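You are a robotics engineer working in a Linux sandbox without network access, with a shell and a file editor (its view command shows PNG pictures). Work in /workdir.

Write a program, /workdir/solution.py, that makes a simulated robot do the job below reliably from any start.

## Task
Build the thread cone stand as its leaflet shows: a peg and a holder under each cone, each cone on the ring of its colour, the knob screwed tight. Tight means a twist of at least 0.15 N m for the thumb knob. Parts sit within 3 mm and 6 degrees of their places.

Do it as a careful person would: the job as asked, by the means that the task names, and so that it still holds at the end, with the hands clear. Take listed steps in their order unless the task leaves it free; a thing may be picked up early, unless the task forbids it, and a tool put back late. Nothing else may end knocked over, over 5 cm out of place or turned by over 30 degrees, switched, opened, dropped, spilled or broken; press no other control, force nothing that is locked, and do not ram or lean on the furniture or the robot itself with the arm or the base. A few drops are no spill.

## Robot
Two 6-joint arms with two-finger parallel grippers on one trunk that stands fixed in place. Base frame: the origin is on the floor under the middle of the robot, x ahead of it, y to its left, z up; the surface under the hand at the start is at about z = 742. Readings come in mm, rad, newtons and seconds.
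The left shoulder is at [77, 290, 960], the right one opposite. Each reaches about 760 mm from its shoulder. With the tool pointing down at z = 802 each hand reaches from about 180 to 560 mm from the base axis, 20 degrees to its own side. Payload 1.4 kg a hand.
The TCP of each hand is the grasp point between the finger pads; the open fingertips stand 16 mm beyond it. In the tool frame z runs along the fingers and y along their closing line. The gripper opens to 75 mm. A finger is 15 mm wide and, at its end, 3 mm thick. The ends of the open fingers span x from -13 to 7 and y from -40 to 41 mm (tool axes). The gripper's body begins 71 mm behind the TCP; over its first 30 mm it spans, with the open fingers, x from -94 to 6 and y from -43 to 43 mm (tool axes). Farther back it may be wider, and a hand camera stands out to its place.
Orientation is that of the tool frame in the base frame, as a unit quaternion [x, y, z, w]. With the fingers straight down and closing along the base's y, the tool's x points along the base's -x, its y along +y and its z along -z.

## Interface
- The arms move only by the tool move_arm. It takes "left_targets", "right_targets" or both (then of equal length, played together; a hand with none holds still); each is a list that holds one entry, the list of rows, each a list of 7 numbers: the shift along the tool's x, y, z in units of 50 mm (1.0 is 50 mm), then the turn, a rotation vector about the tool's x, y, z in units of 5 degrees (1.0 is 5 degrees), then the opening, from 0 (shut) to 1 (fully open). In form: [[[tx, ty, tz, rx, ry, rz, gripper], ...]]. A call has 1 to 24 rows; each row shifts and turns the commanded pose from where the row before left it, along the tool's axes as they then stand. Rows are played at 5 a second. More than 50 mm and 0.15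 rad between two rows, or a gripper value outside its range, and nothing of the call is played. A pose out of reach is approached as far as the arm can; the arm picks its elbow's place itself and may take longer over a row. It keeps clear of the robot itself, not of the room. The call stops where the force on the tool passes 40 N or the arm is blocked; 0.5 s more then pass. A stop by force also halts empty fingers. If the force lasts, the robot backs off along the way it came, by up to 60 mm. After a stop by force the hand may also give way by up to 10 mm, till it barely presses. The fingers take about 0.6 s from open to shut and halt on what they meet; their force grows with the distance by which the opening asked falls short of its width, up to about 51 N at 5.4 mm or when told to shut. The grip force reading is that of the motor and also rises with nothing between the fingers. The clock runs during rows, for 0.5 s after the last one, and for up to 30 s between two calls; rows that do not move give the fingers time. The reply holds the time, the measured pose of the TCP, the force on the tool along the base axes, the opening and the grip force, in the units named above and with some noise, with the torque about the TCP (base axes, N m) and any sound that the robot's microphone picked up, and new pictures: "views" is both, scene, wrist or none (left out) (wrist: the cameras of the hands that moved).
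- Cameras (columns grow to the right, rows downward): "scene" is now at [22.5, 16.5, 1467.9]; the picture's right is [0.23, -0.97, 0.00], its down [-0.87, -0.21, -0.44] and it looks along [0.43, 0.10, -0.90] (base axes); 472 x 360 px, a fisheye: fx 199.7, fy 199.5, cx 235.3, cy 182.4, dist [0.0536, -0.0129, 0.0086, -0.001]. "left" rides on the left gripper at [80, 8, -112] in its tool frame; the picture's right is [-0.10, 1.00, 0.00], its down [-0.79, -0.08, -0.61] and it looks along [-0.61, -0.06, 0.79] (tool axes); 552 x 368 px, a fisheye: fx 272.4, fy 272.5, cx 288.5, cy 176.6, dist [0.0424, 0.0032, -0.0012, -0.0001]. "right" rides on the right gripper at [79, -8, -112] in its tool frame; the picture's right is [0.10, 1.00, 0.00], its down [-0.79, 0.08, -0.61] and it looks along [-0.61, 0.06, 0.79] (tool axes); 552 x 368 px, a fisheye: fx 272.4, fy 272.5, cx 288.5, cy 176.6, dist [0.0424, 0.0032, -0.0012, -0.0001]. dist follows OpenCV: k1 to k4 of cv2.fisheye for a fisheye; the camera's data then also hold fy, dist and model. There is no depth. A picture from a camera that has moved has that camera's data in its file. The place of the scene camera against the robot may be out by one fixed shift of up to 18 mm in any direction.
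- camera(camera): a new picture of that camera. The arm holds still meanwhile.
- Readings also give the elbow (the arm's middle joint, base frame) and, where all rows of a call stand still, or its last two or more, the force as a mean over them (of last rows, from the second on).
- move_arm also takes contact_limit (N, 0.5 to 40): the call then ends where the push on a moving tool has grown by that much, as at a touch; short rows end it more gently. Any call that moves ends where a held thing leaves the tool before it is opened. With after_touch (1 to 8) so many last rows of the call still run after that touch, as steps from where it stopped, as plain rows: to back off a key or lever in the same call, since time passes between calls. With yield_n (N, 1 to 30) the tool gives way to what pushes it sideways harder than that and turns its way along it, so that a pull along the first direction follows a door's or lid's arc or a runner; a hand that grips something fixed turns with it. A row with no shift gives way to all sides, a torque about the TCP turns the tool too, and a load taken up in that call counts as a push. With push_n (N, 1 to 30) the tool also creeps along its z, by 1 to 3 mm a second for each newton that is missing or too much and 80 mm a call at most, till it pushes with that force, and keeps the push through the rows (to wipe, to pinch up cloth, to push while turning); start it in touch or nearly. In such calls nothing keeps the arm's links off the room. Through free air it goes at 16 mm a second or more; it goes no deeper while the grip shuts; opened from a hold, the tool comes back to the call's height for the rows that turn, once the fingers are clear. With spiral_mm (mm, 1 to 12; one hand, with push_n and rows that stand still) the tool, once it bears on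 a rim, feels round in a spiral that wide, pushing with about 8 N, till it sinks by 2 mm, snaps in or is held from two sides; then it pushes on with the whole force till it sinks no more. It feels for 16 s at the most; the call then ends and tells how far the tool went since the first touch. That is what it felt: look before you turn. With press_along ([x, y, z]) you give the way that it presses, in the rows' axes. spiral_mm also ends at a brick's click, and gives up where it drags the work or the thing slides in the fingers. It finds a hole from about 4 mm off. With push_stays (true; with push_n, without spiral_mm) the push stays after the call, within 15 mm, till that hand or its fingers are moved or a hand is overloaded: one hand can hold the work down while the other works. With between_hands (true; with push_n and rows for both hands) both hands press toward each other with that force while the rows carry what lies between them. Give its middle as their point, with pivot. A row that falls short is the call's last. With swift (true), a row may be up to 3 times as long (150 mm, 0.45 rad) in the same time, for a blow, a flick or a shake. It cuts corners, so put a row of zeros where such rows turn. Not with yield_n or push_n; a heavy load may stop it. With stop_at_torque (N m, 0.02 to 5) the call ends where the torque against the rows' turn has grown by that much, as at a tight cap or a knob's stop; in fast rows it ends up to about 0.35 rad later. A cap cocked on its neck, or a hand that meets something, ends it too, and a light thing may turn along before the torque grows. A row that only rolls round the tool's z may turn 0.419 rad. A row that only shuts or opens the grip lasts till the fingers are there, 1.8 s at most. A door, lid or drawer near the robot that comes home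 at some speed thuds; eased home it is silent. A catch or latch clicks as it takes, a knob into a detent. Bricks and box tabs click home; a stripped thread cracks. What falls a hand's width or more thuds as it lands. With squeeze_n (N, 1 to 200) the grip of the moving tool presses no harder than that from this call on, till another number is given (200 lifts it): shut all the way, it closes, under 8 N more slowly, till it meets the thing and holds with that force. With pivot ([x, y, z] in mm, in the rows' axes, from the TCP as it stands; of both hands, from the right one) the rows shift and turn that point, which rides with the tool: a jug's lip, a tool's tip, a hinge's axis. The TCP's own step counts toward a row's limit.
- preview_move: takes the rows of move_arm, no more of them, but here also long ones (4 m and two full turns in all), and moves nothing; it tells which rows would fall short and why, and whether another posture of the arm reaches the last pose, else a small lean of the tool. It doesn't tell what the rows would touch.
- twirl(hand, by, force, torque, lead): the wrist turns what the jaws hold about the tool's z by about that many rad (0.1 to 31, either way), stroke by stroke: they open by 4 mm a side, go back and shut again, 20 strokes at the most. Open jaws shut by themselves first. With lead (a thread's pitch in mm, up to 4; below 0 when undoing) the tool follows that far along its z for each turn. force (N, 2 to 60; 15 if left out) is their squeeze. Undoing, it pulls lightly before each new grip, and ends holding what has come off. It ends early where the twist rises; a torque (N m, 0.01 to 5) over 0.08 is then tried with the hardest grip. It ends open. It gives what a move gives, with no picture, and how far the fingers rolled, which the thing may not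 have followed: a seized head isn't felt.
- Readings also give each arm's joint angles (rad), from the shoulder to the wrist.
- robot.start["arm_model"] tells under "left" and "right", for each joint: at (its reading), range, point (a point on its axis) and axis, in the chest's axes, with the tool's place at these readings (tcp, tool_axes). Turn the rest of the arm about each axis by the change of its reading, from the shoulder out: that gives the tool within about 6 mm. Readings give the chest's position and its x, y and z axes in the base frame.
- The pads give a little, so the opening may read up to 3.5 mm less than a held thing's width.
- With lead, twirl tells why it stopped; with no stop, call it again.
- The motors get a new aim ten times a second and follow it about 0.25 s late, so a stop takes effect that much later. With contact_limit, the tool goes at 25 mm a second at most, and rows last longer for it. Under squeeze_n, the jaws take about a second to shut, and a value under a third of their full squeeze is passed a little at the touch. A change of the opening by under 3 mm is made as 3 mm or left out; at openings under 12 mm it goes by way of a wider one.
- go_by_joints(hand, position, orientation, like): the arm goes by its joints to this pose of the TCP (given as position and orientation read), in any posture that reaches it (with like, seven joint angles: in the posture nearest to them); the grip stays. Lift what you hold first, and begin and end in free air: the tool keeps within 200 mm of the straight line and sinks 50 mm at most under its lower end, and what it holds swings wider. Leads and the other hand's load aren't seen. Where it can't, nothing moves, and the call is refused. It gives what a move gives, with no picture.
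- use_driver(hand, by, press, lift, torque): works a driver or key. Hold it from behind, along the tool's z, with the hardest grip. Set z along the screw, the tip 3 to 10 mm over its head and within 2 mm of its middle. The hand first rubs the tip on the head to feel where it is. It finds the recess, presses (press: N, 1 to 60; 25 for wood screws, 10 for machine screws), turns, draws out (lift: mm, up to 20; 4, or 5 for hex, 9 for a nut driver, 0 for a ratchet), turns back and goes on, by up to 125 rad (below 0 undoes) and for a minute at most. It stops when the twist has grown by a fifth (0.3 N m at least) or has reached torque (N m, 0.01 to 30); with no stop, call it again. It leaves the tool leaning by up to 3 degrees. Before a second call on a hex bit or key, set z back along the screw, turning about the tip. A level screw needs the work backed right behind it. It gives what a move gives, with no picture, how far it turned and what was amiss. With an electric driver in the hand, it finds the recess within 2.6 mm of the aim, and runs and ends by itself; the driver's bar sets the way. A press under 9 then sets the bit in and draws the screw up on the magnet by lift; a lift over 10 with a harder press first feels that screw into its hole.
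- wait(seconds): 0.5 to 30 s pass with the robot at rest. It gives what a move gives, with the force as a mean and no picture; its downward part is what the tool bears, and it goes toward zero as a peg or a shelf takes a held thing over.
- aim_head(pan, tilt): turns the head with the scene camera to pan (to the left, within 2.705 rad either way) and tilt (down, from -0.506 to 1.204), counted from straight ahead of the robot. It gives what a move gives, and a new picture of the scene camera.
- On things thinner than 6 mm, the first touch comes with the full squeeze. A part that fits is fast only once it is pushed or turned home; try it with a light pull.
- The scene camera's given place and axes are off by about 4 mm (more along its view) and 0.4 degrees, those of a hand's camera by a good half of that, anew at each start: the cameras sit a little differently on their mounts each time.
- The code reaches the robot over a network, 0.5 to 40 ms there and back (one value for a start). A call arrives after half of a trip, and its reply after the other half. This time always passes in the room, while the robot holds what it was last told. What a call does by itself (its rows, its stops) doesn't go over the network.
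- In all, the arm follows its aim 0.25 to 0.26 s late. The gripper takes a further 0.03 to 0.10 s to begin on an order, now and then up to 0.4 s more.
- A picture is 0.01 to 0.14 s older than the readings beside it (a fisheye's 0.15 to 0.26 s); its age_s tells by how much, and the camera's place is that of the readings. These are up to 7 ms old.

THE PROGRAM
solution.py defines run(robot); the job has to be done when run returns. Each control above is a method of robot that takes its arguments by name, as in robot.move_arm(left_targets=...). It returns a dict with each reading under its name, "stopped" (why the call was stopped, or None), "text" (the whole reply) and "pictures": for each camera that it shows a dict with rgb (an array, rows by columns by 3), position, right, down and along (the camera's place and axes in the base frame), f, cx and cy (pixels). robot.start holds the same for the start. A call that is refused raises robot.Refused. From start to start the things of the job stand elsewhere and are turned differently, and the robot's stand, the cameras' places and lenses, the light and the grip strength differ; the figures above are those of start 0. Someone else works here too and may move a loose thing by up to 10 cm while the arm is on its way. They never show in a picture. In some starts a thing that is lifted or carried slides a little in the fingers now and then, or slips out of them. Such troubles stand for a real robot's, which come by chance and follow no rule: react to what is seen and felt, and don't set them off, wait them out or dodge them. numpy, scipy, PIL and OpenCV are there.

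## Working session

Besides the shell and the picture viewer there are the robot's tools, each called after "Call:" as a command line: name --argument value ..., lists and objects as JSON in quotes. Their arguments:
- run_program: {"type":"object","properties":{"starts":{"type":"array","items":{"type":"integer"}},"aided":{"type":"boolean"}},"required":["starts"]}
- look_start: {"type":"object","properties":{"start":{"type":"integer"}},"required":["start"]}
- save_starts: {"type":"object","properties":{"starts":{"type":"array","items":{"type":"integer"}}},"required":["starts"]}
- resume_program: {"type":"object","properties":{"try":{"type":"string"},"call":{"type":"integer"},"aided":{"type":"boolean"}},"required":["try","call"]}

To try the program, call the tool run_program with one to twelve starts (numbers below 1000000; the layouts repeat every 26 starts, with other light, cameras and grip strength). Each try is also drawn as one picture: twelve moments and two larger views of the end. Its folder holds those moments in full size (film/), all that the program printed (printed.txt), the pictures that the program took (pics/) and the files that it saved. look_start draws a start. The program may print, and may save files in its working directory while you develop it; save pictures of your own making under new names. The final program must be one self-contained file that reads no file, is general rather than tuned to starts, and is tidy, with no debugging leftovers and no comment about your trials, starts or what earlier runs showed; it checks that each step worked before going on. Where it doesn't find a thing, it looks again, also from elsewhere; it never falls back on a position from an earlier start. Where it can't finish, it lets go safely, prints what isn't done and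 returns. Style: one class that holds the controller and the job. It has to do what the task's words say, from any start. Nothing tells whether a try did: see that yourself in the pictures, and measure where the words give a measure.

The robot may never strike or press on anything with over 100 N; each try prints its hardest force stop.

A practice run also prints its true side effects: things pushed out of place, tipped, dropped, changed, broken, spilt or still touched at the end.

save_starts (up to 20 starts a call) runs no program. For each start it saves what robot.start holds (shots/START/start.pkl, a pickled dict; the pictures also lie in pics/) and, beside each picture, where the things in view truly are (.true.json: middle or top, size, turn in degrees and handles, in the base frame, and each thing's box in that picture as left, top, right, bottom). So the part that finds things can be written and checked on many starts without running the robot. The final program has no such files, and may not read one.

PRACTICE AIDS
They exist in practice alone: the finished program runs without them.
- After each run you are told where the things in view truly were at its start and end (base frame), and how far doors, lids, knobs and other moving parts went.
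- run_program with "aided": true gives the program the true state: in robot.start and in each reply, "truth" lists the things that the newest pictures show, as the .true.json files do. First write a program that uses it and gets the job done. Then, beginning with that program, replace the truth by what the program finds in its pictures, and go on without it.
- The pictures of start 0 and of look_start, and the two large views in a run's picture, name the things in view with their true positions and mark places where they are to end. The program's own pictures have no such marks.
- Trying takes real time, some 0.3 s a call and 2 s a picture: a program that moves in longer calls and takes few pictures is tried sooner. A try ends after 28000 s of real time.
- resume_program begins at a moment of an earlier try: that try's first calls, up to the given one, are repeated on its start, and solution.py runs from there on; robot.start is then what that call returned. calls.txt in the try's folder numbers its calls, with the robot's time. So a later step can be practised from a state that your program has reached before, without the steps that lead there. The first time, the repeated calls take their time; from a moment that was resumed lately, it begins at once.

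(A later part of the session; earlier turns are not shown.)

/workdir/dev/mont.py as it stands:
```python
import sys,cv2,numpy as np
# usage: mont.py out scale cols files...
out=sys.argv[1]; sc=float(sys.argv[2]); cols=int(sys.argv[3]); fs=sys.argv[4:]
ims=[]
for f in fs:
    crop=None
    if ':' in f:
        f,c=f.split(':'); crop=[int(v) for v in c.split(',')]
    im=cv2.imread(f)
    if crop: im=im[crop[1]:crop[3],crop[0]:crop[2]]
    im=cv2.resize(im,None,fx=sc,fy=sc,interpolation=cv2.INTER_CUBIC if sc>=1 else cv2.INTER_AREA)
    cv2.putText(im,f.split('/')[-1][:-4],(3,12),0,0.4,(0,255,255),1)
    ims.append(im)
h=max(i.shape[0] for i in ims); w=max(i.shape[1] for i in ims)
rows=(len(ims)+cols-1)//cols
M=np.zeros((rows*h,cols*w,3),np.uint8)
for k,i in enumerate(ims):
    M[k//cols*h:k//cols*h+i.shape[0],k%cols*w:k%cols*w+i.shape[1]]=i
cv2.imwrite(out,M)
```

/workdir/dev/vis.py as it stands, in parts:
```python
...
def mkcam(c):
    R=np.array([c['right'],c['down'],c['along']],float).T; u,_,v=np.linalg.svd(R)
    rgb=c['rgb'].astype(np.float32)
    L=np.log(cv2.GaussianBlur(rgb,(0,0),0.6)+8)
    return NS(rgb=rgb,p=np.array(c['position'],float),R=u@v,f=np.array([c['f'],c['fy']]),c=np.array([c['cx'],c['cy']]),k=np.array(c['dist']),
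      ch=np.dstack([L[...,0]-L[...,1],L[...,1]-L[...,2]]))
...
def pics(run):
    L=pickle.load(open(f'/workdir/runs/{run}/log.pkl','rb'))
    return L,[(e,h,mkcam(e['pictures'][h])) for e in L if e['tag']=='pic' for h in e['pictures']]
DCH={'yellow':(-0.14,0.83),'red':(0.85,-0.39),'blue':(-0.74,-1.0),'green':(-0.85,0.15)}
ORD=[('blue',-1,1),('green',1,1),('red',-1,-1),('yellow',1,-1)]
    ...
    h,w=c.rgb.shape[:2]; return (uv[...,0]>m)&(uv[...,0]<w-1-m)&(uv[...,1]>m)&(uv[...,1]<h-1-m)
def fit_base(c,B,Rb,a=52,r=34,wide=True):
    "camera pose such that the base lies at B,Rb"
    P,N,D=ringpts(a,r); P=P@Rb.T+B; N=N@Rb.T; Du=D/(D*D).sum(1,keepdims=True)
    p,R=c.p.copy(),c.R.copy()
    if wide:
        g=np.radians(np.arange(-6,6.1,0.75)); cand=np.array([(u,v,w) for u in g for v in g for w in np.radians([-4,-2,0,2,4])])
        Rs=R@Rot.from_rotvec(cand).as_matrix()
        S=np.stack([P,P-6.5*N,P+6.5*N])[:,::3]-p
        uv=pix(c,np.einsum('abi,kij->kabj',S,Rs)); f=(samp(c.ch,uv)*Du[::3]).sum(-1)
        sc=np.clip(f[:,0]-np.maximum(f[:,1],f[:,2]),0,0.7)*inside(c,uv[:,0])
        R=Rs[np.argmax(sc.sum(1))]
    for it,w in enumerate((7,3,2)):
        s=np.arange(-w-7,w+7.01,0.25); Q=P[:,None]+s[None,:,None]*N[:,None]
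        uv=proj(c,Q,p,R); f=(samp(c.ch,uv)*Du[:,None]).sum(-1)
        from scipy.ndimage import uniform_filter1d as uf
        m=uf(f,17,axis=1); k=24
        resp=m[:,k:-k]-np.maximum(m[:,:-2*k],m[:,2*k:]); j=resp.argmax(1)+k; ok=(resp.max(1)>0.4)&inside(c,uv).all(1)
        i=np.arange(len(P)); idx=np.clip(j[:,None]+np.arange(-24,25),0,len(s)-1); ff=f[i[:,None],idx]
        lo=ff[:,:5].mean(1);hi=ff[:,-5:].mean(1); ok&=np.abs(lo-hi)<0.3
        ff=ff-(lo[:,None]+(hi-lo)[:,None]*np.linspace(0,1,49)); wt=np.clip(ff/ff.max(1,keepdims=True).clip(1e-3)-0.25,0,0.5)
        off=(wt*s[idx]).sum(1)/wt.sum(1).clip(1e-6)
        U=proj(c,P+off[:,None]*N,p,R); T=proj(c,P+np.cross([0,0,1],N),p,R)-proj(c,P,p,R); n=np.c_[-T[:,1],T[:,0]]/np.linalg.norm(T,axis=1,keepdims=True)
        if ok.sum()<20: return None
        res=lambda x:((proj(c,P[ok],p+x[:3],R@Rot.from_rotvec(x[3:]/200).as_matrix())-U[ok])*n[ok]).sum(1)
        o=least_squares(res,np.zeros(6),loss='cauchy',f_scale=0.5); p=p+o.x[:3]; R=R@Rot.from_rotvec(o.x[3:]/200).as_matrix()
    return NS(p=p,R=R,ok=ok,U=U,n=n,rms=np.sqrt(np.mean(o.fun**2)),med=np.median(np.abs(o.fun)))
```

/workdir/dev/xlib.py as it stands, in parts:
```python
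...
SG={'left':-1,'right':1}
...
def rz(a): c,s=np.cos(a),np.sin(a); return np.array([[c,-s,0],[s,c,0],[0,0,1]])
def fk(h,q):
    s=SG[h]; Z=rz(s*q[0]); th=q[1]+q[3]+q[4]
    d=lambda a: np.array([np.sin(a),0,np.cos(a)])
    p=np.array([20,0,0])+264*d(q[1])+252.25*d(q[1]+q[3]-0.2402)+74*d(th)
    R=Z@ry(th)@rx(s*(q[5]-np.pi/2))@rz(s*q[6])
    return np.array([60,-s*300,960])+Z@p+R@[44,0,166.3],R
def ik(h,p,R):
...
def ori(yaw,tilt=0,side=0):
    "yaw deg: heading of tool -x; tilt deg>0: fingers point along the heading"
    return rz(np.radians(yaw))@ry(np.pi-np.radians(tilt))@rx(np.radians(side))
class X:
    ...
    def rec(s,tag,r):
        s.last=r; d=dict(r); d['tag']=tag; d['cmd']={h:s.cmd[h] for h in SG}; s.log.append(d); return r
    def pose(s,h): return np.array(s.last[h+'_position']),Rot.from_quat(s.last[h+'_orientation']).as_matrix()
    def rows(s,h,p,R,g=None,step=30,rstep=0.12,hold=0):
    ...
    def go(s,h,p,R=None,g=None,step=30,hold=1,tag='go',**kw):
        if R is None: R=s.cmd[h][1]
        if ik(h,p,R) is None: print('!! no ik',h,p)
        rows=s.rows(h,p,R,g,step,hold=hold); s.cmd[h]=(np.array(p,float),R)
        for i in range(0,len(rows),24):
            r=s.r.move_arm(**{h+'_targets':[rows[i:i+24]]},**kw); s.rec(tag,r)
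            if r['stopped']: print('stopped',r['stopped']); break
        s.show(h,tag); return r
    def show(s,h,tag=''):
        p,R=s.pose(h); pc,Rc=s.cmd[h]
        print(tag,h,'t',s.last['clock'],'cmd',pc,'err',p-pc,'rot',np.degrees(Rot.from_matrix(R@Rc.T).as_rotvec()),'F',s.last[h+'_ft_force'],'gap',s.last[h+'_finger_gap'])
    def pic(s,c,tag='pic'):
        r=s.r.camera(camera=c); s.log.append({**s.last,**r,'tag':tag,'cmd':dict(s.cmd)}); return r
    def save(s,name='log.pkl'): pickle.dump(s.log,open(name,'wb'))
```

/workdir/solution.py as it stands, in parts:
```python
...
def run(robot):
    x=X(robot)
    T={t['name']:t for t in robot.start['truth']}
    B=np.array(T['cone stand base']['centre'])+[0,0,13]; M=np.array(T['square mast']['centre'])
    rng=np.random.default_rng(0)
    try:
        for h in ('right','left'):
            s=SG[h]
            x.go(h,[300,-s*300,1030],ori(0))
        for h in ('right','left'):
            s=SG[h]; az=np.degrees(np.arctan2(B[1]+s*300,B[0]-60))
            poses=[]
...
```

View /workdir/v/a.png

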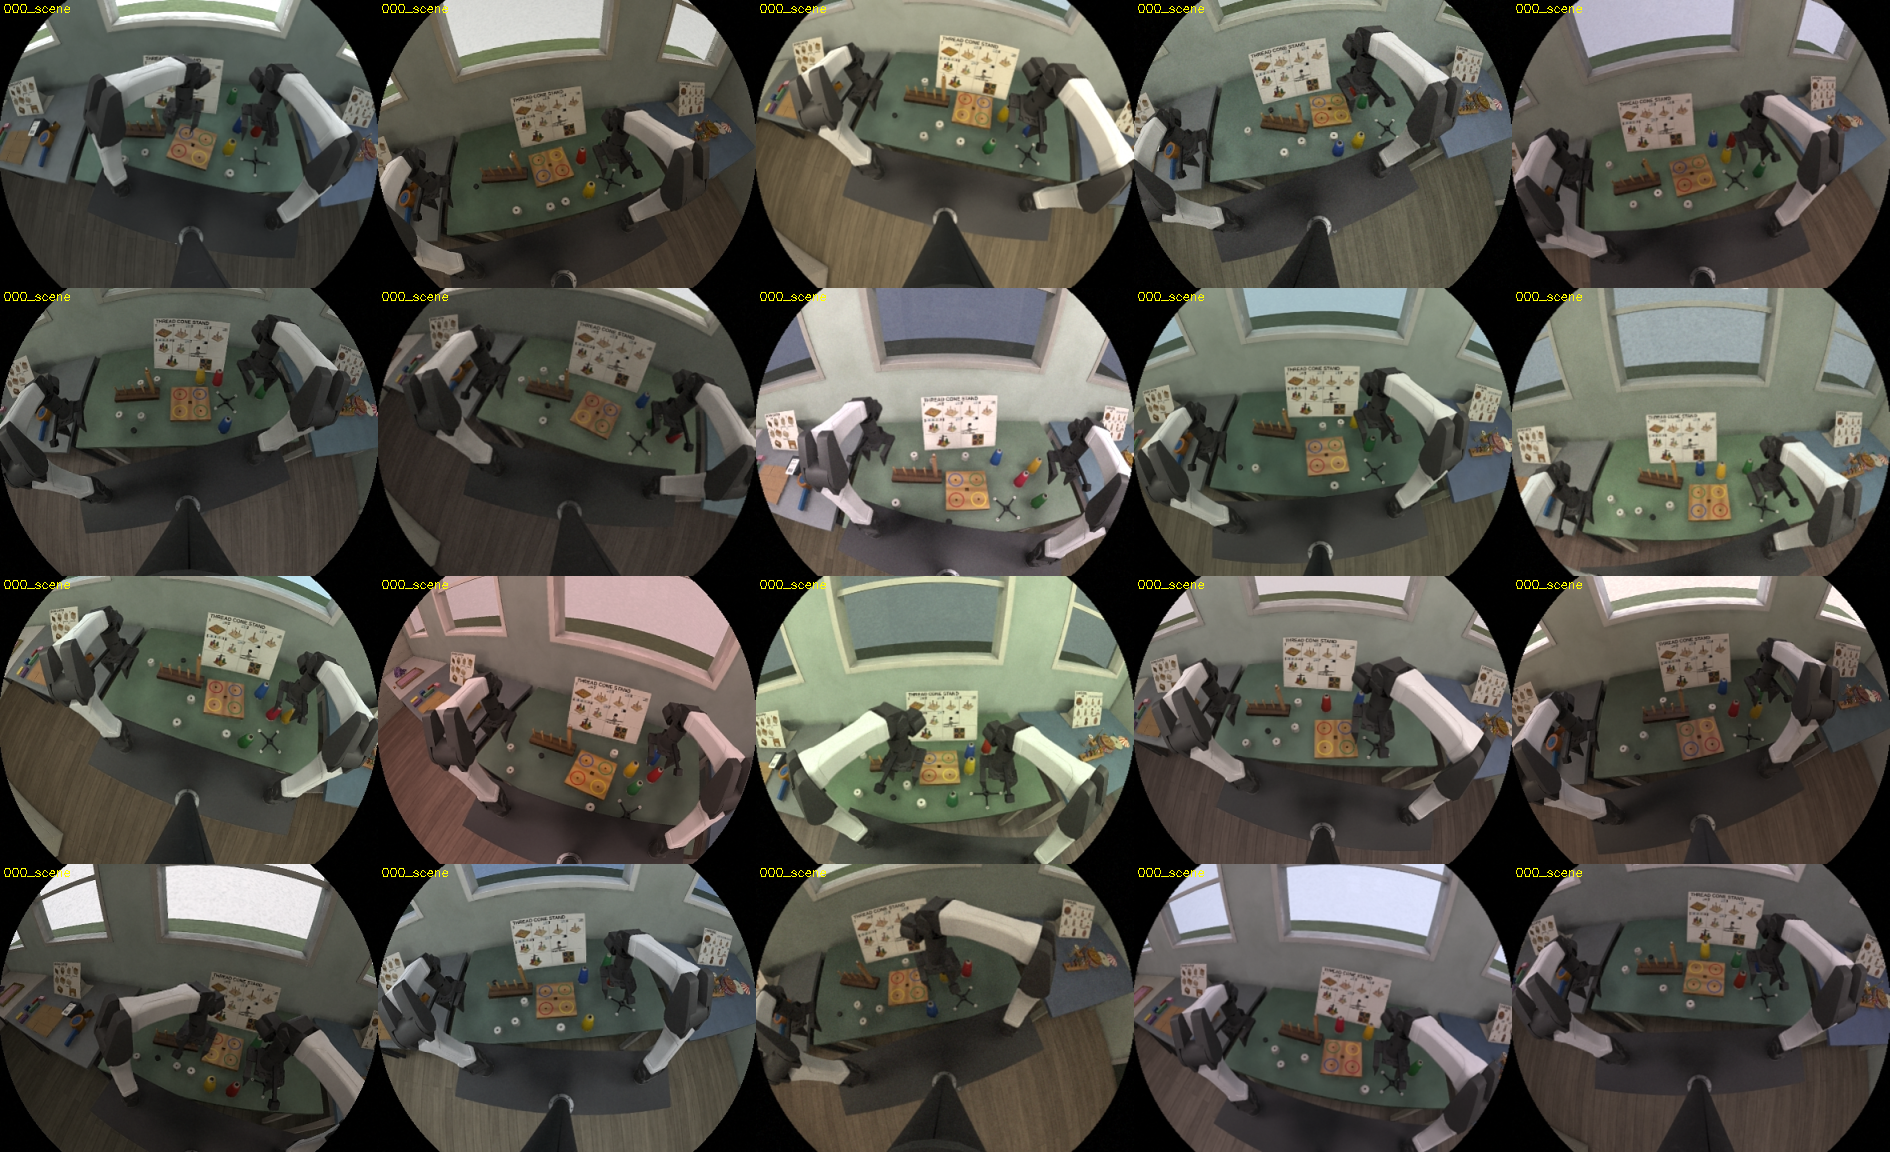

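```bash
cd /workdir; cat > dev/t.py <<'E'
exec(open('/workdir/dev/xlib.py').read())
J=[0,1,3,4,5,6]
for run in ('006_start11','006_start13'):
  L=pickle.load(open(f'/workdir/runs/{run}/log.pkl','rb'))
  for h in SG:
    D=[];prev=None
    for e in L:
        if e['tag']!='go': continue
        p,R=e['cmd'][h]
        if prev is not None and np.linalg.norm(p-prev[0])>1:
            Rb=R@Rot.from_rotvec(0.08*Rot.from_matrix(R.T@prev[1]).as_rotvec()).as_matrix()
            q=ik(h,p,R); qb=ik(h,p+0.08*(prev[0]-p),Rb)
            if q is not None and qb is not None: D.append(np.r_[np.degrees(np.array(e[h+'_joint angles'])-q)[J],np.degrees(q-qb)[J]])
        prev=(p,R)
    D=np.array(D); print(run,h,len(D))
    for j in range(6):
        a=D[D[:,6+j]>0,j];b=D[D[:,6+j]<0,j]; print('  j',j,'up %.2f+-%.2f  down %.2f+-%.2f'%(a.mean(),a.std(),b.mean(),b.std()))
    if run.endswith('11') and h=='right': print(D)
E
python3 dev/t.py
```

```text
006_start11 left 26
  j 0 up -0.01+-0.14  down 0.11+-0.15
  j 1 up -0.15+-0.24  down 0.41+-0.17
  j 2 up -0.17+-0.29  down 0.22+-0.31
  j 3 up -0.12+-0.30  down 0.15+-0.30
  j 4 up -0.07+-0.15  down 0.20+-0.10
  j 5 up -0.26+-0.20  down 0.07+-0.28
006_start11 right 25
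  j 0 up -0.72+-0.86  down 0.35+-1.77
  j 1 up 0.59+-1.59  down 0.72+-1.16
  j 2 up -0.91+-1.45  down -1.69+-2.75
  j 3 up 0.99+-1.88  down 0.82+-1.11
  j 4 up -0.66+-0.86  down -0.23+-0.79
  j 5 up -0.86+-1.29  down -0.32+-0.92
[[-0.11  0.17 -0.23  0.46 -0.07 -0.07  2.63  2.35 -2.31 -1.18  0.24 -1.07]
 [ 0.1  -0.25  0.14 -0.22  0.37  0.28 -0.43  4.18 -5.4   3.84 -0.29 -8.25]
 [ 0.2  -0.54  0.43 -0.2  -0.25  0.    1.73  1.41 -2.04  1.75  2.49  1.95]
 [ 0.09  0.11  0.24 -0.11  0.08  0.08 -0.34 -0.63  1.35 -0.96 -0.85 -0.  ]
 [ 0.08  0.24  0.07  0.17  0.37 -0.25 -1.64  0.02  0.3  -0.79 -1.19  0.84]
 [ 0.03  0.28 -0.34  0.34  0.13 -0.42 -0.11 -1.71  1.59 -0.59 -0.8   0.57]
 [-0.09 -0.14  0.11 -0.03 -0.11  0.07  1.17  1.85 -2.68  2.31  1.72  0.25]
 [ 0.04 -0.05 -0.47  0.42 -0.13 -0.3  -0.5   0.74 -1.36  0.8   0.08  1.53]
 [ 0.13  0.32 -0.33  0.46  0.21 -0.06 -0.72 -1.58  2.78 -2.74 -0.71  1.01]
 [-0.13 -0.02 -0.09 -0.02 -0.2   0.11  1.04  3.03 -3.3   1.59  0.37  0.14]
 [ 0.21  0.45 -0.1   0.18  0.05 -0.12 -0.69 -0.8  -0.18  0.74 -0.06  0.46]
 [ 0.32  0.42 -0.7   0.55 -0.01 -0.   -0.04 -2.19  2.27 -1.37 -0.18  0.37]
 [-0.27 -0.4   0.51 -0.5  -0.3  -0.26  0.39  1.38 -2.3   1.64  0.18  0.61]
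 [ 0.04  0.62 -0.71  0.56 -0.11 -0.03 -0.6  -0.43  0.72 -1.03  0.54  1.29]
 [-0.09  0.32 -0.15  0.07 -0.11  0.04  0.13 -0.11  1.8  -2.57  0.43  0.14]
 [-0.12 -0.07 -0.07  0.18  0.07 -0.2  -0.19  1.64 -3.62  3.79 -0.61  1.13]
 [-0.29 -0.02 -0.22  0.33 -0.33  0.02  2.03 -1.12  3.4  -4.13  2.43 -0.02]
 [ 0.14 -0.28  0.54 -0.48  0.55 -0.15 -1.24  3.57 -6.14  4.7  -1.28  0.3 ]
 [-2.2  -1.   -2.13  1.89 -2.87 -3.52  1.88  0.93  1.49 -1.34  2.39  3.22]
 [-1.85  2.12 -4.83  3.39 -1.56 -3.11 -1.28  0.48 -2.37  2.74 -1.96  0.41]
 [-1.75 -0.54 -1.84  0.97 -2.1  -3.51  1.37  1.28 -0.4  -0.07  1.97  1.18]
 [-0.78  3.87 -7.66  5.45 -0.99 -2.4  -2.15  1.53 -2.43  1.63 -3.5   0.36]
 [-1.06  1.59 -4.83  4.14 -1.36 -2.3   0.42  0.44  0.79 -0.95  1.12  0.77]
 [-2.12  3.95 -6.42  4.01 -2.02 -2.36  0.78 -1.35 -1.64  2.39 -1.38 -7.73]
 [ 6.42  4.69 -5.34  0.68 -0.68  0.11 -4.56  0.91 -1.33  1.57  0.42 -0.96]]
006_start13 left 26
  j 0 up -0.01+-0.14  down 0.10+-0.14
  j 1 up -0.14+-0.29  down 0.38+-0.44
  j 2 up -0.43+-0.35  down 0.03+-0.44
  j 3 up 0.02+-0.34  down 0.27+-0.26
  j 4 up -0.06+-0.15  down 0.29+-0.17
  j 5 up -0.14+-0.14  down 0.09+-0.13
006_start13 right 25
  j 0 up -0.26+-0.14  down -0.07+-0.19
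  j 1 up -0.05+-0.50  down 0.30+-0.35
  j 2 up -0.10+-0.65  down -0.28+-0.66
  j 3 up 0.26+-0.48  down 0.27+-0.44
  j 4 up -0.37+-0.22  down -0.04+-0.19
  j 5 up -0.34+-0.35  down -0.13+-0.27
```

```bash
cd /workdir; sed -i "s/def fit_base(c,B,Rb,a=52,r=34,wide=True)/def fit_base(c,B,Rb,a=52,r=33.62,wide=True)/" dev/vis.py; cat > dev/ylib.py <<'E'
J=[0,1,3,4,5,6]
LOGF=open('notes.txt','w')
def note(*a): print(*a,file=LOGF,flush=True)
class Y(X):
    def __init__(s,robot):
        X.__init__(s,robot)
        s.T=robot.start['truth']; s.cal={h:np.zeros(12) for h in SG}; s.obs=[]
        b=s.find('cone stand base')[0]; s.B=np.array(b['centre'])+[0,0,13.]; s.yaw=np.radians(b['yaw']); s.B0=s.B.copy(); s.yaw0=s.yaw
    def find(s,n): return [t for t in s.T if n in t['name']]
    def show(s,h,tag=''):
        p,R=s.tp(h)
        note(tag,h,'t',s.last['clock'],'n',len(s.log),'true',p,'F',s.last[h+'_ft_force'],'T',s.last[h+'_torque'],'gap',s.last[h+'_finger_gap'],s.last[h+'_grip_force'],s.last['stopped'])
    def dq(s,c): d=np.zeros(7); d[J]=np.radians(c[:6]); return d
    def delta(s,h,q,c):
        a,A=fk(h,q); b,B=fk(h,q+s.dq(c)); D=B@A.T; return b-D@a,D
    def tp(s,h):
        p,R=s.pose(h); t,D=s.delta(h,np.array(s.last[h+'_joint angles']),s.cal[h]); return t+D@p,D@R
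    def campose(s,h,q,p,R,c):
        t,D=s.delta(h,q,c); return t+D@(p+R@c[6:9]),D@R@Rot.from_rotvec(np.radians(c[9:12])).as_matrix()
    def look(s,h,tag='pic'):
        r=s.pic(h,tag); c=mkcam(r['pictures'][h]); c.q=np.array(s.last[h+'_joint angles']); c.raw=(c.p,c.R)
        c.p,c.R=s.campose(h,c.q,*c.raw,s.cal[h]); s.log[-1]['campose']=(c.p,c.R); s.log[-1]['tp']={k:s.tp(k) for k in SG}; s.log[-1]['base']=(s.B,s.yaw); return c
    def basefit(s,h,c,add=True):
        f=fit_base(c,s.B,rz(s.yaw))
        if f is None: note('no base'); return None
        if add and f.ok.sum()>90: s.obs.append((h,c.q,c.raw,rz(-s.yaw)@(f.p-s.B),rz(-s.yaw)@f.R))
        D=f.R@c.R.T; p,R=s.tp(h); f.tp=(f.p+D@(p-c.p),D@R); s.log[-1]['fit']=(f.p,f.R)
        note('  base',f.ok.sum(),'d',f.tp[0]-p,np.degrees(Rot.from_matrix(D).as_rotvec())); return f
    def solve(s):
        sig=np.array([.6,.5,.5,2,1.5,2,2.5,2.5,2.5,.25,.25,.25])
        def res(x):
            r=[]
            for h,q,raw,bp,bR in s.obs:
                p,R=s.campose(h,q,*raw,x[4:16] if h=='left' else x[16:]); Z=rz(s.yaw0+x[3]/100); mp=s.B0+x[:3]+Z@bp; mR=Z@bR
                r+=[*((p-mp+(R-mR)@[0,-30,160])/0.7),*(np.degrees(Rot.from_matrix(R@mR.T).as_rotvec())/0.16)]
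            return np.r_[r,x[4:16]/sig,x[16:]/sig,x[:4]/[1,1,1,1]]
        o=least_squares(res,np.zeros(28)); s.cal={'left':o.x[4:16],'right':o.x[16:]}; s.B=s.B0+o.x[:3]; s.yaw=s.yaw0+o.x[3]/100
        note('cal',s.cal,s.B,np.degrees(s.yaw),'rms',np.sqrt(np.mean(o.fun**2)))
    def mp(s,h,p,R):
        q=ik(h,p,R)
        if q is None: raise RuntimeError(f'no ik {h} {p}')
        return fk(h,q-s.dq(s.cal[h]))
    def to(s,h,p,R=None,g=None,tol=None,hold=2,step=25,tag='to',**kw):
        if R is None: R=s.R[h]
        s.R=getattr(s,'R',{}); s.R[h]=R
        r=s.go(h,*s.mp(h,p,R),g=g,hold=hold,step=step,tag=tag,**kw)
        if tol: s.settle(h,p,R,tol)
        return r
    def jto(s,h,p,R,hold=2):
        s.R=getattr(s,'R',{}); s.R[h]=R
        q0=ik(h,*s.cmd[h]); q1=ik(h,*s.mp(h,p,R)); n=int(max(2,np.abs(q1-q0).max()/0.08)); rows=[]
        for k in range(1,n+1):
            a,A=fk(h,q0+(q1-q0)*k/n); rows+=s.rows(h,a,A,step=48,rstep=.145); s.cmd[h]=(a,A)
        rows+=[[0]*6+[s.g[h]]]*hold
        for i in range(0,len(rows),24): s.rec('jto',s.r.move_arm(**{h+'_targets':[rows[i:i+24]]}))
        s.show(h,'jto')
    def settle(s,h,p,R,tol,tip=np.zeros(3)):
        for i in range(6):
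            a,A=s.tp(h); e=p+R@tip-a-A@tip; w=Rot.from_matrix(R@A.T).as_rotvec(); note('   settle',e,np.degrees(w))
            if np.linalg.norm(e[:2])<tol and abs(e[2])<2.5*tol and np.linalg.norm(w)<0.01: break
            pc,Rc=s.cmd[h]; s.go(h,pc+(p-a),R@A.T@Rc,hold=1,tag='   fix')
    def sync(s,h): s.cmd[h]=s.pose(h)
    def grip(s,h,g,n=5,**kw):
        s.g[h]=g; r=s.rec('grip',s.r.move_arm(**{h+'_targets':[[[0]*6+[g]]*n]},**kw)); s.show(h,'grip'); return r
    def raw(s,h,rows,tag='raw',**kw):
        r=s.rec(tag,s.r.move_arm(**{h+'_targets':[[[float(v) for v in w] for w in rows]]},**kw)); s.show(h,tag); s.extra(r); return r
    def extra(s,r): note('      ',[l for l in r['text'].split('\n') if not l.startswith(('left_','right_','chest','head','clock','left j','right j'))])
    def down(s,h): return [float(v) for v in s.tp(h)[1].T@[0,0,-1]]
    def home(s,h): s.jto(h,[230,-SG[h]*400,1060],ori(-SG[h]*25,10))
    def calibrate(s,h):
        az=np.degrees(np.arctan2(s.B[1]+SG[h]*300,s.B[0]-60))
        s.jto(h,[s.B[0]-60,s.B[1]-SG[h]*40,1000],ori(az,20))
        for dy,t,d in ((-90,10,130),(-45,10,90),(0,10,60),(0,40,130),(45,15,130),(90,10,100),(0,15,140)):
            R=ori(az+dy,t); s.jto(h,s.B-R[:,2]*d-R[:,0]*15,R); s.basefit(h,s.look(h))
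        s.solve()
        s.jto(h,[s.B[0]-60,s.B[1]-SG[h]*40,1000],ori(az,20))
    def hole(s,k): return s.B+rz(s.yaw)@[ORD[k][1]*52,ORD[k][2]*52,0]
E
cat > dev/mk.sh <<'E'
cd /workdir; (cat dev/xlib.py; tail -n +2 dev/vis.py; cat dev/ylib.py; cat $1) > solution.py
E
cat > dev/x4.py <<'E'
def run(robot):
    x=Y(robot)
    try:
        x.home('left'); x.home('right'); x.calibrate('right'); x.home('right'); x.calibrate('left')
        pickle.dump((x.cal,x.B,x.yaw),open('cal.pkl','wb'))
        h='left'
        pegs=sorted(x.find('peg'),key=lambda t:-t['centre'][1])
        for k in range(2):
            t=pegs[k]; P=np.array([*t['centre'][:2],t['foot_top_z'][1]-22.])
            R=ori(0,0 if k==0 else 25)
            x.jto(h,P+[-60,0,140],ori(0,20)); x.to(h,P+[0,0,50],R,g=0.45); x.look(h)
            x.to(h,P,R,tol=0.6); x.look(h)
            x.grip(h,0,squeeze_n=30); x.look(h)
            x.to(h,P+[0,0,50],R,step=10); x.look(h)
            a,A=x.tp(h)
            x.jto(h,[380,200,1000],ori(-10,20)); 
            if k==0:
                x.jto(h,[350,100,1000],ori(0,10)); x.jto('right',[330,-30,1000],ori(70,60)); x.look('right'); x.look(h); x.home('right')
            H=x.hole((2,3)[k]); R=ori(-45,0 if k==0 else 25)
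            x.jto(h,[330,30,1000],ori(-45,20))
            x.to(h,H+[0,0,73+30],R); x.to(h,H+[0,0,73+6],R,tol=0.4); f=x.basefit(h,x.look(h)); note('hole',H,'tcp',f.tp[0])
            d=x.down(h)
            x.raw(h,[[0]*7]*3,'spiral',push_n=10,spiral_mm=5,press_along=d); x.look(h)
            x.raw(h,[[0]*7]*3,'still')
            x.grip(h,0.4); x.look(h); x.sync(h)
            x.to(h,H+[0,0,130],R); x.look(h); x.jto(h,[330,100,1020],ori(-45,20))
    finally:
        x.save()
E
sh dev/mk.sh dev/x4.py
```

```text
(no output)
```

Call:
run_program --starts '[11]' --aided true

```text
start 11: the program ran to its end; ended at 180 s after 96 calls; force stops 0; side effects: none; picture: runs/007_start11/film.png
truly, at the start (base frame, mm): cone stand base middle [361.0, 4.0, 753.0], turned -100.0 degrees; spool peg middle [479.0, 349.0, 793.0], turned -93.0 degrees; cone holder middle [199.0, -25.0, 754.0], turned -135.0 degrees; red thread cone middle [414.0, -310.0, 797.0], turned -95.0 degrees; spool peg middle [477.0, 299.0, 793.0], turned -93.0 degrees; cone holder middle [378.0, 456.0, 754.0], turned 133.0 degrees; yellow thread cone middle [419.0, -182.0, 797.0], turned -81.0 degrees; spool peg middle [475.0, 249.0, 793.0], turned -93.0 degrees; cone holder middle [508.0, -90.0, 754.0], turned -33.0 degrees; green thread cone middle [326.0, -207.0, 797.0], turned -96.0 degrees; spool peg middle [473.0, 199.0, 793.0], turned -93.0 degrees; cone holder middle [253.0, 391.0, 754.0], turned -140.0 degrees; blue thread cone middle [516.0, -307.0, 797.0], turned -15.0 degrees; square mast middle [470.0, 149.0, 852.0], turned -93.0 degrees; thread guide cross middle [205.0, -199.0, 749.0], turned -7.0 degrees; thumb knob middle [388.0, 278.0, 749.0], turned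 45.0 degrees
truly, at the end (base frame, mm): cone stand base middle [361.0, 4.0, 753.0], turned -100.0 degrees; spool peg middle [184.0, 30.0, 745.0], turned 42.0 degrees; cone holder middle [199.0, -25.0, 754.0], turned -135.0 degrees; red thread cone middle [414.0, -310.0, 797.0], turned -95.0 degrees; spool peg middle [300.0, -40.0, 805.0], turned -141.0 degrees; cone holder middle [378.0, 456.0, 754.0], turned 133.0 degrees; yellow thread cone middle [419.0, -182.0, 797.0], turned -81.0 degrees; spool peg middle [474.0, 248.0, 793.0], turned -92.0 degrees; cone holder middle [508.0, -90.0, 754.0], turned -33.0 degrees; green thread cone middle [326.0, -207.0, 797.0], turned -96.0 degrees; spool peg middle [472.0, 198.0, 793.0], turned -92.0 degrees; cone holder middle [253.0, 391.0, 754.0], turned -140.0 degrees; blue thread cone middle [516.0, -307.0, 797.0], turned -15.0 degrees; square mast middle [470.0, 148.0, 852.0], turned -92.0 degrees; thread guide cross middle [205.0, -199.0, 749.0], turned -7.0 degrees; peg holder middle [474.0, 246.0, 753.0], turned -92.0 degrees
```

```bash
cd /workdir; R=runs/007_start11; grep -A200 "^cal" $R/notes.txt | tail -n 88 | cut -c1-330; ls $R/pics/*.png | xargs -n1 basename | tr '\n' ' '
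```

```text
cal {'left': array([ 0.,  0., -0.,  0., -0., -0.,  0.,  0.,  0., -0., -0., -0.]), 'right': array([ 0.42,  0.19,  0.09, -0.3 ,  1.15, -1.09,  1.71, -1.83, -2.69, -0.02,  0.07, -0.01])} [361.09   3.77 766.01] -99.83347587298577 rms 0.6345207054525632
jto right t 34.8 n 19 true [301.45 -36.89 999.4 ] F [1.6, 0.4, -0.7] T [0.02, -0.01, 0.02] gap 75.1 0.0 None
jto right t 38.9 n 20 true [ 230.29 -399.98 1060.02] F [1.8, 0.0, 1.5] T [-0.05, 0.0, 0.0] gap 75.1 0.2 None
jto left t 43.1 n 21 true [299.3  43.7 997.8] F [0.8, -1.6, 0.8] T [0.02, 0.03, -0.05] gap 75.1 0.1 None
jto left t 47.8 n 22 true [366.7   9.8 895.8] F [-1.7, 1.5, -0.5] T [0.0, -0.04, 0.01] gap 75.1 0.1 None
  base 161 d [-0.63  0.99 -1.68] [1.19 0.43 2.13]
jto left t 50.7 n 24 true [362.6   3.2 859.2] F [0.7, -0.5, 0.7] T [0.02, 0.05, -0.06] gap 75.1 0.1 None
  base 147 d [ 1.65  1.97 -1.89] [0.8  0.51 2.34]
jto left t 53.5 n 26 true [364.   -0.5 830.1] F [1.2, -1.0, 0.2] T [-0.03, 0.0, -0.09] gap 75.1 0.1 None
  base 159 d [ 2.15  1.73 -1.91] [0.35 0.42 1.86]
jto left t 56.8 n 28 true [309.   55.7 872.6] F [0.5, -0.9, -0.1] T [0.0, 0.05, 0.03] gap 75.1 0.0 None
  base 161 d [ 1.66  2.58 -1.43] [-0.24  1.07  1.78]
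jto left t 60.0 n 30 true [343.1   3.  895.6] F [-0.2, 1.1, -0.7] T [-0.05, -0.01, -0.03] gap 75.1 0.0 None
  base 151 d [ 3.36  4.65 -1.79] [ 0.23 -0.09  2.34]
jto left t 62.9 n 32 true [359.6   0.7 867.5] F [-0.6, -0.3, 0.5] T [0.0, 0.0, 0.0] gap 75.1 0.0 None
  base 156 d [ 1.05  4.98 -1.85] [ 0.58 -0.45  2.05]
jto left t 67.8 n 34 true [345.8  19.4 902.7] F [1.2, -1.3, 0.6] T [0.03, 0.01, 0.04] gap 75.1 0.2 None
  base 163 d [ 2.68  3.09 -1.57] [0.38 0.41 2.38]
cal {'left': array([-0.13,  0.2 ,  0.14,  0.29,  0.61,  1.95,  2.58,  1.29,  1.2 , -0.09, -0.07, -0.16]), 'right': array([ 0.45,  0.19,  0.08, -0.29,  1.15, -1.07,  1.71, -1.78, -2.73, -0.01,  0.07, -0.01])} [360.91   3.94 766.14] -99.82017651233656 rms 0.6729502670814088
jto left t 69.7 n 36 true [301.68  44.62 996.47] F [1.5, -0.6, -0.5] T [-0.02, 0.03, 0.01] gap 75.1 0.0 None
jto left t 72.8 n 37 true [418.86 350.22 959.3 ] F [1.7, -0.5, 1.0] T [0.03, 0.05, 0.01] gap 75.1 0.0 None
to left t 74.8 n 38 true [479.15 350.39 869.5 ] F [-2.5, 0.2, 0.5] T [0.02, 0.0, -0.02] gap 33.3 0.1 None
to left t 76.4 n 40 true [480.58 350.57 821.02] F [1.3, 0.1, 0.7] T [0.01, 0.06, 0.01] gap 33.3 0.1 None
   settle [-1.58 -1.57 -2.02] [-0.06  0.32  0.09]
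   fix left t 77.3 n 41 true [477.78 348.85 817.34] F [-1.0, -0.3, 0.4] T [-0.03, 0.0, -0.04] gap 33.3 0.1 None
   settle [1.22 0.15 1.66] [ 0.05 -0.25  0.09]
   fix left t 78.2 n 42 true [479.28 348.57 818.83] F [0.3, 0.5, -0.3] T [0.0, 0.02, 0.0] gap 33.3 0.0 None
   settle [-0.28  0.43  0.17] [-0.07 -0.02 -0.02]
grip left t 80.8 n 44 true [478.78 349.06 818.54] F [-1.9, -0.1, 0.6] T [-0.02, 0.0, 0.02] gap 8.9 29.5 None
to left t 83.0 n 46 true [478.55 349.2  864.04] F [0.5, 0.3, -1.2] T [0.0, 0.0, -0.01] gap 8.9 29.4 None
jto left t 85.8 n 48 true [380.48 201.35 997.15] F [1.1, -1.0, 1.5] T [-0.01, 0.03, -0.02] gap 8.9 29.1 None
jto left t 87.8 n 49 true [349.75 100.07 998.11] F [-2.1, 0.9, -1.4] T [-0.02, 0.03, -0.01] gap 8.9 29.4 None
jto right t 91.9 n 50 true [331.17 -30.21 999.84] F [-0.3, -1.1, -0.1] T [-0.01, 0.01, -0.03] gap 75.1 0.0 None
jto right t 96.1 n 53 true [ 229.42 -399.47 1059.78] F [-0.4, -0.5, -0.3] T [0.0, -0.01, 0.01] gap 75.1 0.0 None
jto left t 98.5 n 54 true [331.05  30.69 997.57] F [1.1, -0.9, 1.6] T [0.02, 0.02, 0.0] gap 8.9 29.4 None
to left t 100.6 n 55 true [317.15  64.35 870.26] F [-0.8, 0.6, 0.5] T [-0.02, 0.0, 0.02] gap 8.9 29.5 None
to left t 101.8 n 56 true [317.05  64.33 847.28] F [-1.1, 0.4, 0.4] T [0.03, 0.05, 0.01] gap 8.9 29.6 None
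   settle [ 1.49 -0.28 -2.14] [0.23 0.21 0.1 ]
   fix left t 102.7 n 57 true [317.64  64.83 843.8 ] F [-1.8, 0.6, -0.2] T [-0.02, 0.03, 0.02] gap 8.9 29.3 None
   settle [ 0.91 -0.78  1.34] [-0.05 -0.17  0.1 ]
   fix left t 103.6 n 58 true [319.95  62.74 845.17] F [-1.5, 1.0, 0.2] T [-0.01, 0.0, 0.01] gap 8.9 29.5 None
   settle [-1.4   1.31 -0.03] [0.08 0.15 0.1 ]
   fix left t 104.6 n 59 true [319.75  62.92 845.17] F [-0.3, 0.8, 1.0] T [-0.02, 0.03, 0.01] gap 8.9 29.5 None
   settle [-1.21  1.13 -0.03] [-0.06  0.09 -0.31]
   fix left t 105.5 n 60 true [317.84  65.44 843.11] F [1.6, -2.0, -0.6] T [0.01, 0.04, -0.03] gap 8.9 29.7 None
   settle [ 0.71 -1.39  2.03] [-0.29 -0.44  0.1 ]
   fix left t 106.5 n 61 true [318.14  64.64 844.69] F [1.3, -0.6, 0.4] T [0.02, 0.02, -0.01] gap 8.9 29.5 None
   settle [ 0.4  -0.59  0.45] [-0.05 -0.17  0.2 ]
   fix left t 107.4 n 62 true [318.94  63.94 844.88] F [0.8, -0.9, 0.0] T [0.01, -0.03, -0.04] gap 8.9 29.1 None
  base 141 d [ 0.59 -0.39  0.04] [-0.12 -0.07  0.02]
hole [318.55  64.05 766.14] tcp [319.53  63.55 844.92]
spiral left t 125.6 n 64 true [315.4   60.39 836.01] F [2.4, -1.2, 11.0] T [0.02, -0.12, 0.03] gap 8.9 29.1 None
       ['the left tool went since the first touch: [-3.5, -1.1, -0.3]']
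still left t 126.8 n 66 true [315.29  60.38 836.01] F [1.1, -0.7, 11.3] T [0.05, -0.14, -0.01] gap 8.9 29.5 None
       []
grip left t 128.6 n 67 true [306.4   63.14 816.05] F [0.0, 0.6, 0.2] T [0.07, 0.02, 0.01] gap 30.0 0.1 None
to left t 130.4 n 69 true [316.48  62.04 893.14] F [0.3, -0.2, -0.8] T [0.0, -0.04, 0.03] gap 30.0 0.1 None
jto left t 132.3 n 71 true [ 329.38  100.8  1017.18] F [0.4, -0.4, 0.0] T [-0.03, -0.02, 0.05] gap 30.0 0.0 None
jto left t 134.7 n 72 true [416.7  299.89 957.53] F [-0.5, -0.5, -0.3] T [-0.02, 0.0, -0.01] gap 30.0 0.0 None
to left t 136.6 n 73 true [477.63 298.43 869.09] F [0.1, 0.8, 0.4] T [0.03, 0.03, 0.01] gap 33.7 0.0 None
to left t 138.2 n 75 true [478.26 298.73 817.94] F [-0.5, -0.1, 1.1] T [-0.01, 0.02, 0.0] gap 33.7 0.1 None
   settle [-1.26  0.27  1.06] [ 0.91  0.58 -0.14]
   fix left t 139.2 n 76 true [475.24 298.91 817.18] F [-2.2, 1.0, -0.6] T [-0.01, -0.04, 0.0] gap 33.7 0.1 None
   settle [1.76 0.09 1.82] [ 0.09 -0.1  -0.2 ]
   fix left t 140.1 n 77 true [477.85 298.64 819.56] F [-1.6, 0.2, 0.6] T [-0.05, 0.01, 0.05] gap 33.7 0.2 None
   settle [-0.85  0.36 -0.56] [-0.1   0.01  0.11]
   fix left t 141.0 n 78 true [477.46 298.75 819.17] F [-0.3, 0.3, 0.9] T [0.01, -0.02, 0.04] gap 33.7 0.2 None
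   settle [-0.46  0.25 -0.17] [-0.1  -0.11  0.11]
grip left t 143.8 n 80 true [477.05 299.04 817.77] F [-0.7, 0.5, 0.8] T [0.0, 0.05, -0.01] gap 8.9 26.8 None
to left t 145.8 n 82 true [475.5  298.91 861.33] F [-0.1, 0.3, -1.3] T [0.01, -0.04, 0.01] gap 8.9 27.2 None
jto left t 148.0 n 84 true [378.49 199.45 992.84] F [0.4, 0.1, -0.9] T [-0.03, 0.0, 0.04] gap 8.9 27.0 None
jto left t 149.9 n 85 true [329.85  30.27 998.32] F [0.0, 1.5, -1.5] T [-0.03, 0.0, 0.01] gap 8.9 27.3 None
to left t 152.3 n 86 true [300.9  -39.13 869.45] F [0.4, -0.4, 0.7] T [0.05, 0.0, -0.04] gap 8.9 26.8 None
to left t 153.4 n 87 true [300.93 -40.91 847.17] F [-0.8, -0.1, 0.9] T [0.02, -0.01, 0.0] gap 8.9 26.9 None
   settle [-0.12  2.48 -2.02] [0.96 0.21 0.15]
   fix left t 154.3 n 88 true [300.82 -38.52 845.1 ] F [-0.2, 0.1, 0.0] T [0.0, -0.01, 0.02] gap 8.9 26.7 None
   settle [-0.01  0.09  0.04] [ 0.25 -0.16 -0.25]
  base 154 d [ 0.61  0.79 -0.89] [ 0.13 -0.01  0.01]
hole [300.81 -38.43 766.14] tcp [301.43 -37.73 844.21]
spiral left t 172.6 n 90 true [296.84 -43.77 828.82] F [2.0, 0.6, 9.0] T [0.12, -0.13, 0.02] gap 8.9 27.2 None
       ["left hand out of reach, approached as far as the arm can: row 3 (row 3: the arm would meet the robot's body; short by 0.0 mm and 0.0 rad)", 'the left tool went since the first touch: [-2.2, -1.9, -6.0]']
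still left t 173.8 n 92 true [296.84 -43.77 828.82] F [2.5, 0.6, 10.2] T [0.07, -0.19, 0.01] gap 8.9 27.4 None
       []
grip left t 175.5 n 93 true [261.04 -10.6  788.9 ] F [-0.2, 0.0, -0.4] T [0.01, -0.07, -0.02] gap 30.0 0.1 None
to left t 177.5 n 95 true [296.62 -38.06 894.08] F [-0.9, 0.2, -0.6] T [0.0, -0.03, -0.02] gap 30.0 0.0 None
jto left t 179.7 n 97 true [ 326.9   102.   1016.72] F [0.4, 0.0, -1.1] T [0.02, -0.01, 0.04] gap 30.0 0.2 None
000_left.png 000_right.png 000_scene.png 006_right.png 009_right.png 011_right.png 014_right.png 016_right.png 019_right.png 021_right.png 028_left.png 031_left.png 033_left.png 036_left.png 038_left.png 041_left.png 043_left.png 049_left.png 053_left.png 056_left.png 058_left.png 063_right.png 064_left.png 078_left.png 081_left.png 084_left.png 086_left.png 091_left.png 097_left.png 099_left.png 101_left.png 108_left.png 111_left.png 114_left.png 116_left.png 
```

```bash
cd /workdir; P=runs/007_start11/pics; python3 dev/mont.py v/a.png 1.1 3 $P/053_left.png $P/056_left.png $P/063_right.png $P/078_left.png $P/081_left.png $P/084_left.png $P/108_left.png $P/111_left.png $P/114_left.png
```

```text
(no output)
```

View /workdir/v/a.png

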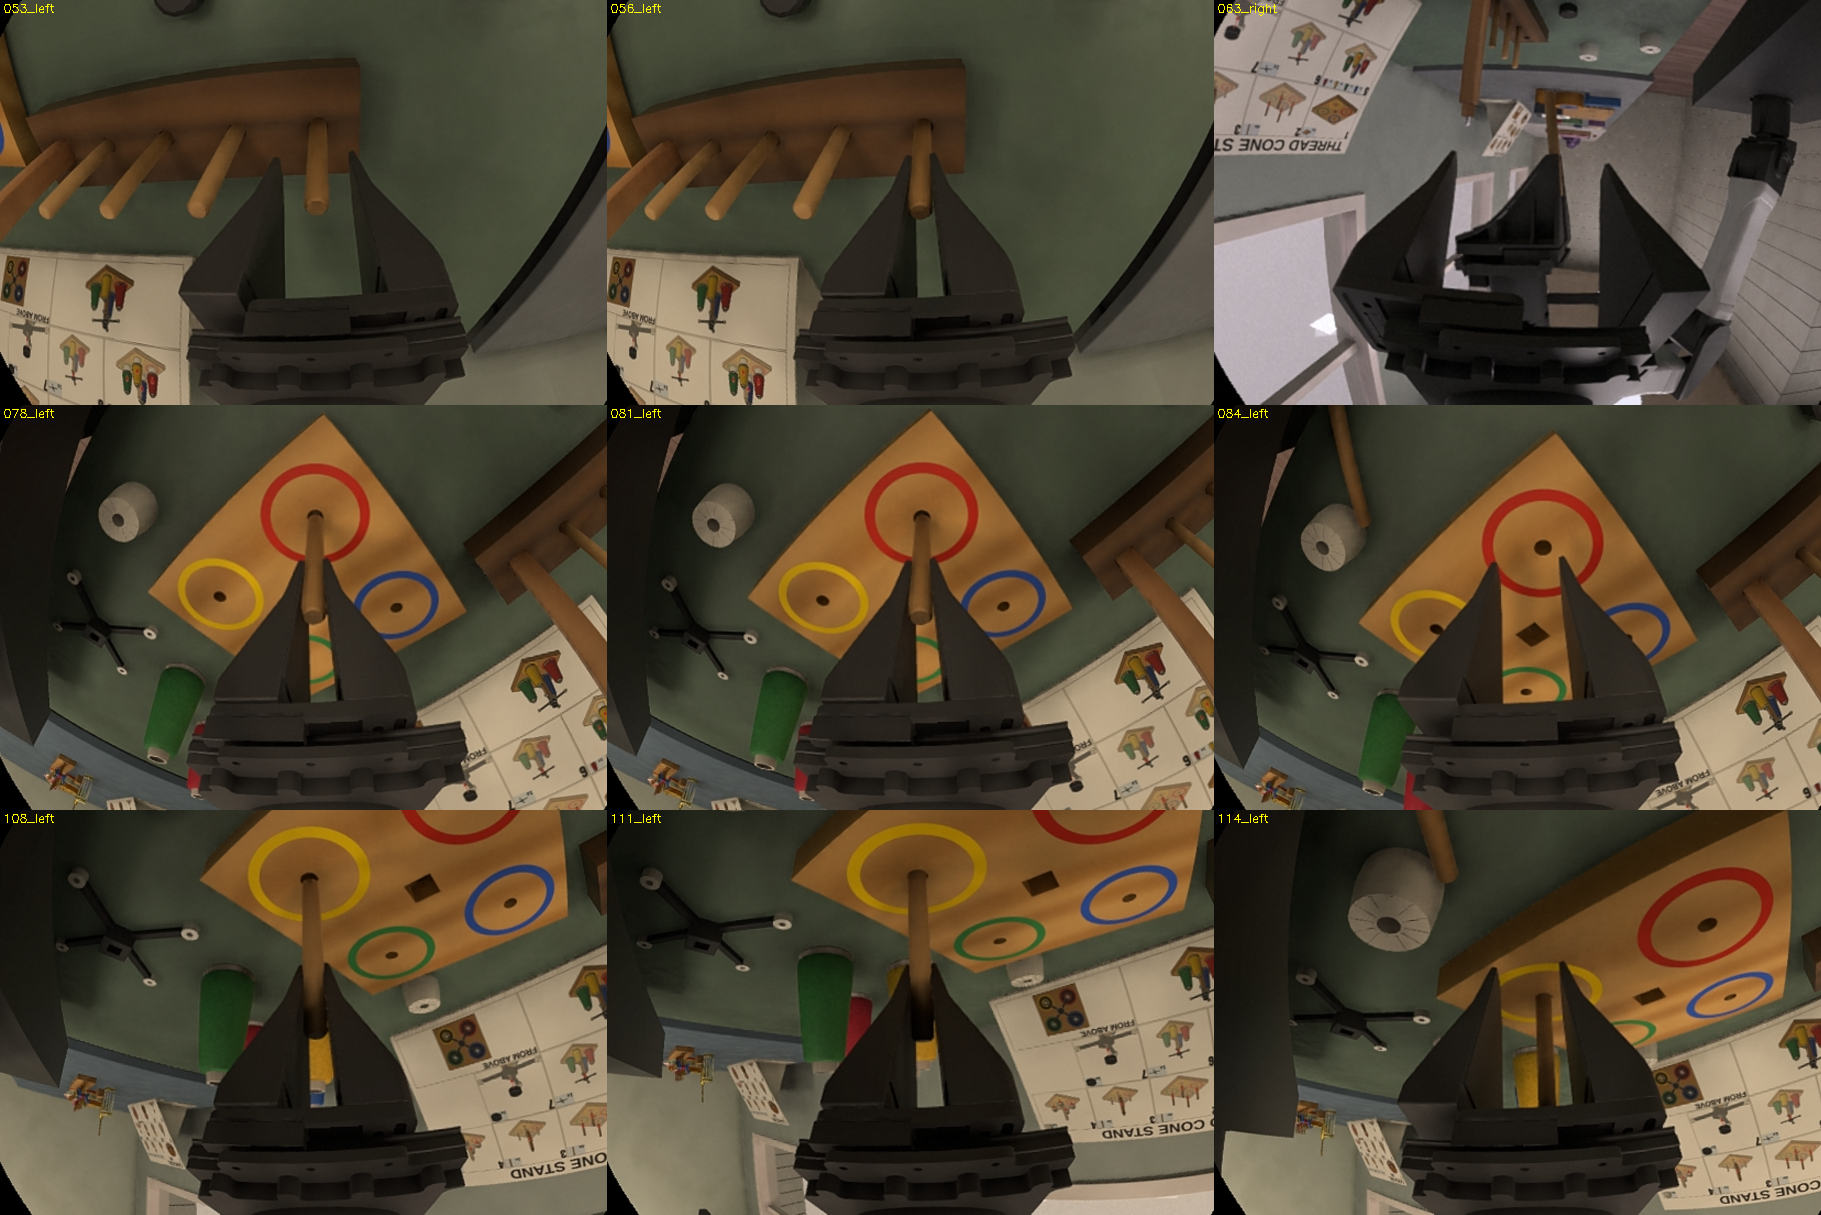

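```bash
cd /workdir; cat > dev/x5.py <<'E'
def run(robot):
    x=Y(robot); h='left'; D=[]
    def play(qs,tag):
        rows=[]
        for q in qs:
            a,A=fk(h,q); rows+=x.rows(h,a,A,step=48,rstep=.145); x.cmd[h]=(a,A)
        for i in range(0,len(rows),24): r=x.rec(tag,robot.move_arm(left_targets=[rows[i:i+24]]))
        D.append((tag,qs[-1].copy(),np.array(r[h+'_joint angles']),x.pose(h),r[h+'_ft_force'],r.get(h+'_mean force'),r[h+'_torque']))
    try:
        x.home('right')
        rng=np.random.default_rng(1)
        x.jto(h,[330,60,900],ori(-45,15))
        q0=ik(h,*x.cmd[h]); M=np.array([1,1,0,1,1,1,1.])
        # hysteresis staircase
        for a in list(np.arange(0,1.3,0.2))+list(np.arange(1.0,-1.3,-0.2))+list(np.arange(-1,0.1,0.2)):
            play([q0+np.radians(a)*M*[1,1,0,-1,1,1,1]],'stair')
        for mode in ('ease','dither2','dither4'):
            for k in range(6):
                q1=q0+np.radians(rng.uniform(-5,5,7))*M; qa=ik(h,*x.cmd[h])
                if mode=='ease': qs=[qa+(q1-qa)*u for u in (.3,.6,.8,.9,.95,.98,1,1)]
                if mode=='dither2': qs=[qa+(q1-qa)*u for u in (.5,)]+[q1+np.radians(a)*M*np.sign(q1-qa) for a in (1.2,-1,.8,-.6,.45,-.3,.15,0)]
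                if mode=='dither4': qs=[qa+(q1-qa)*u for u in (.5,)]+[q1+np.radians(a)*M*np.sign(q1-qa) for a in (.8,.8,-.6,-.6,.45,.45,-.3,-.3,.15,.15,0)]
                play(qs,mode); D[-1]+=(np.sign(q1-qa),)
        # stiffness: press shut fingers on the base
        x.g[h]=0
        for yaw,t in ((-45,0),(40,15)):
            P=x.B+[-45,0,30]; R=ori(yaw,t); x.jto(h,P+[0,0,30],R); x.to(h,P,R)
            for d in ([0,0,-15],[0,0,-22],[0,0,-30],[0,0,-38],[12,0,-38],[0,12,-38],[-12,0,-38],[0,-12,-38],[0,0,-30],[0,0,-15]):
                q=ik(h,P+d,R); play([q]*4,'press')
            x.to(h,P+[0,0,40],R)
    finally:
        x.save(); pickle.dump(D,open('D.pkl','wb'))
E
sh dev/mk.sh dev/x5.py
```

```text
(no output)
```

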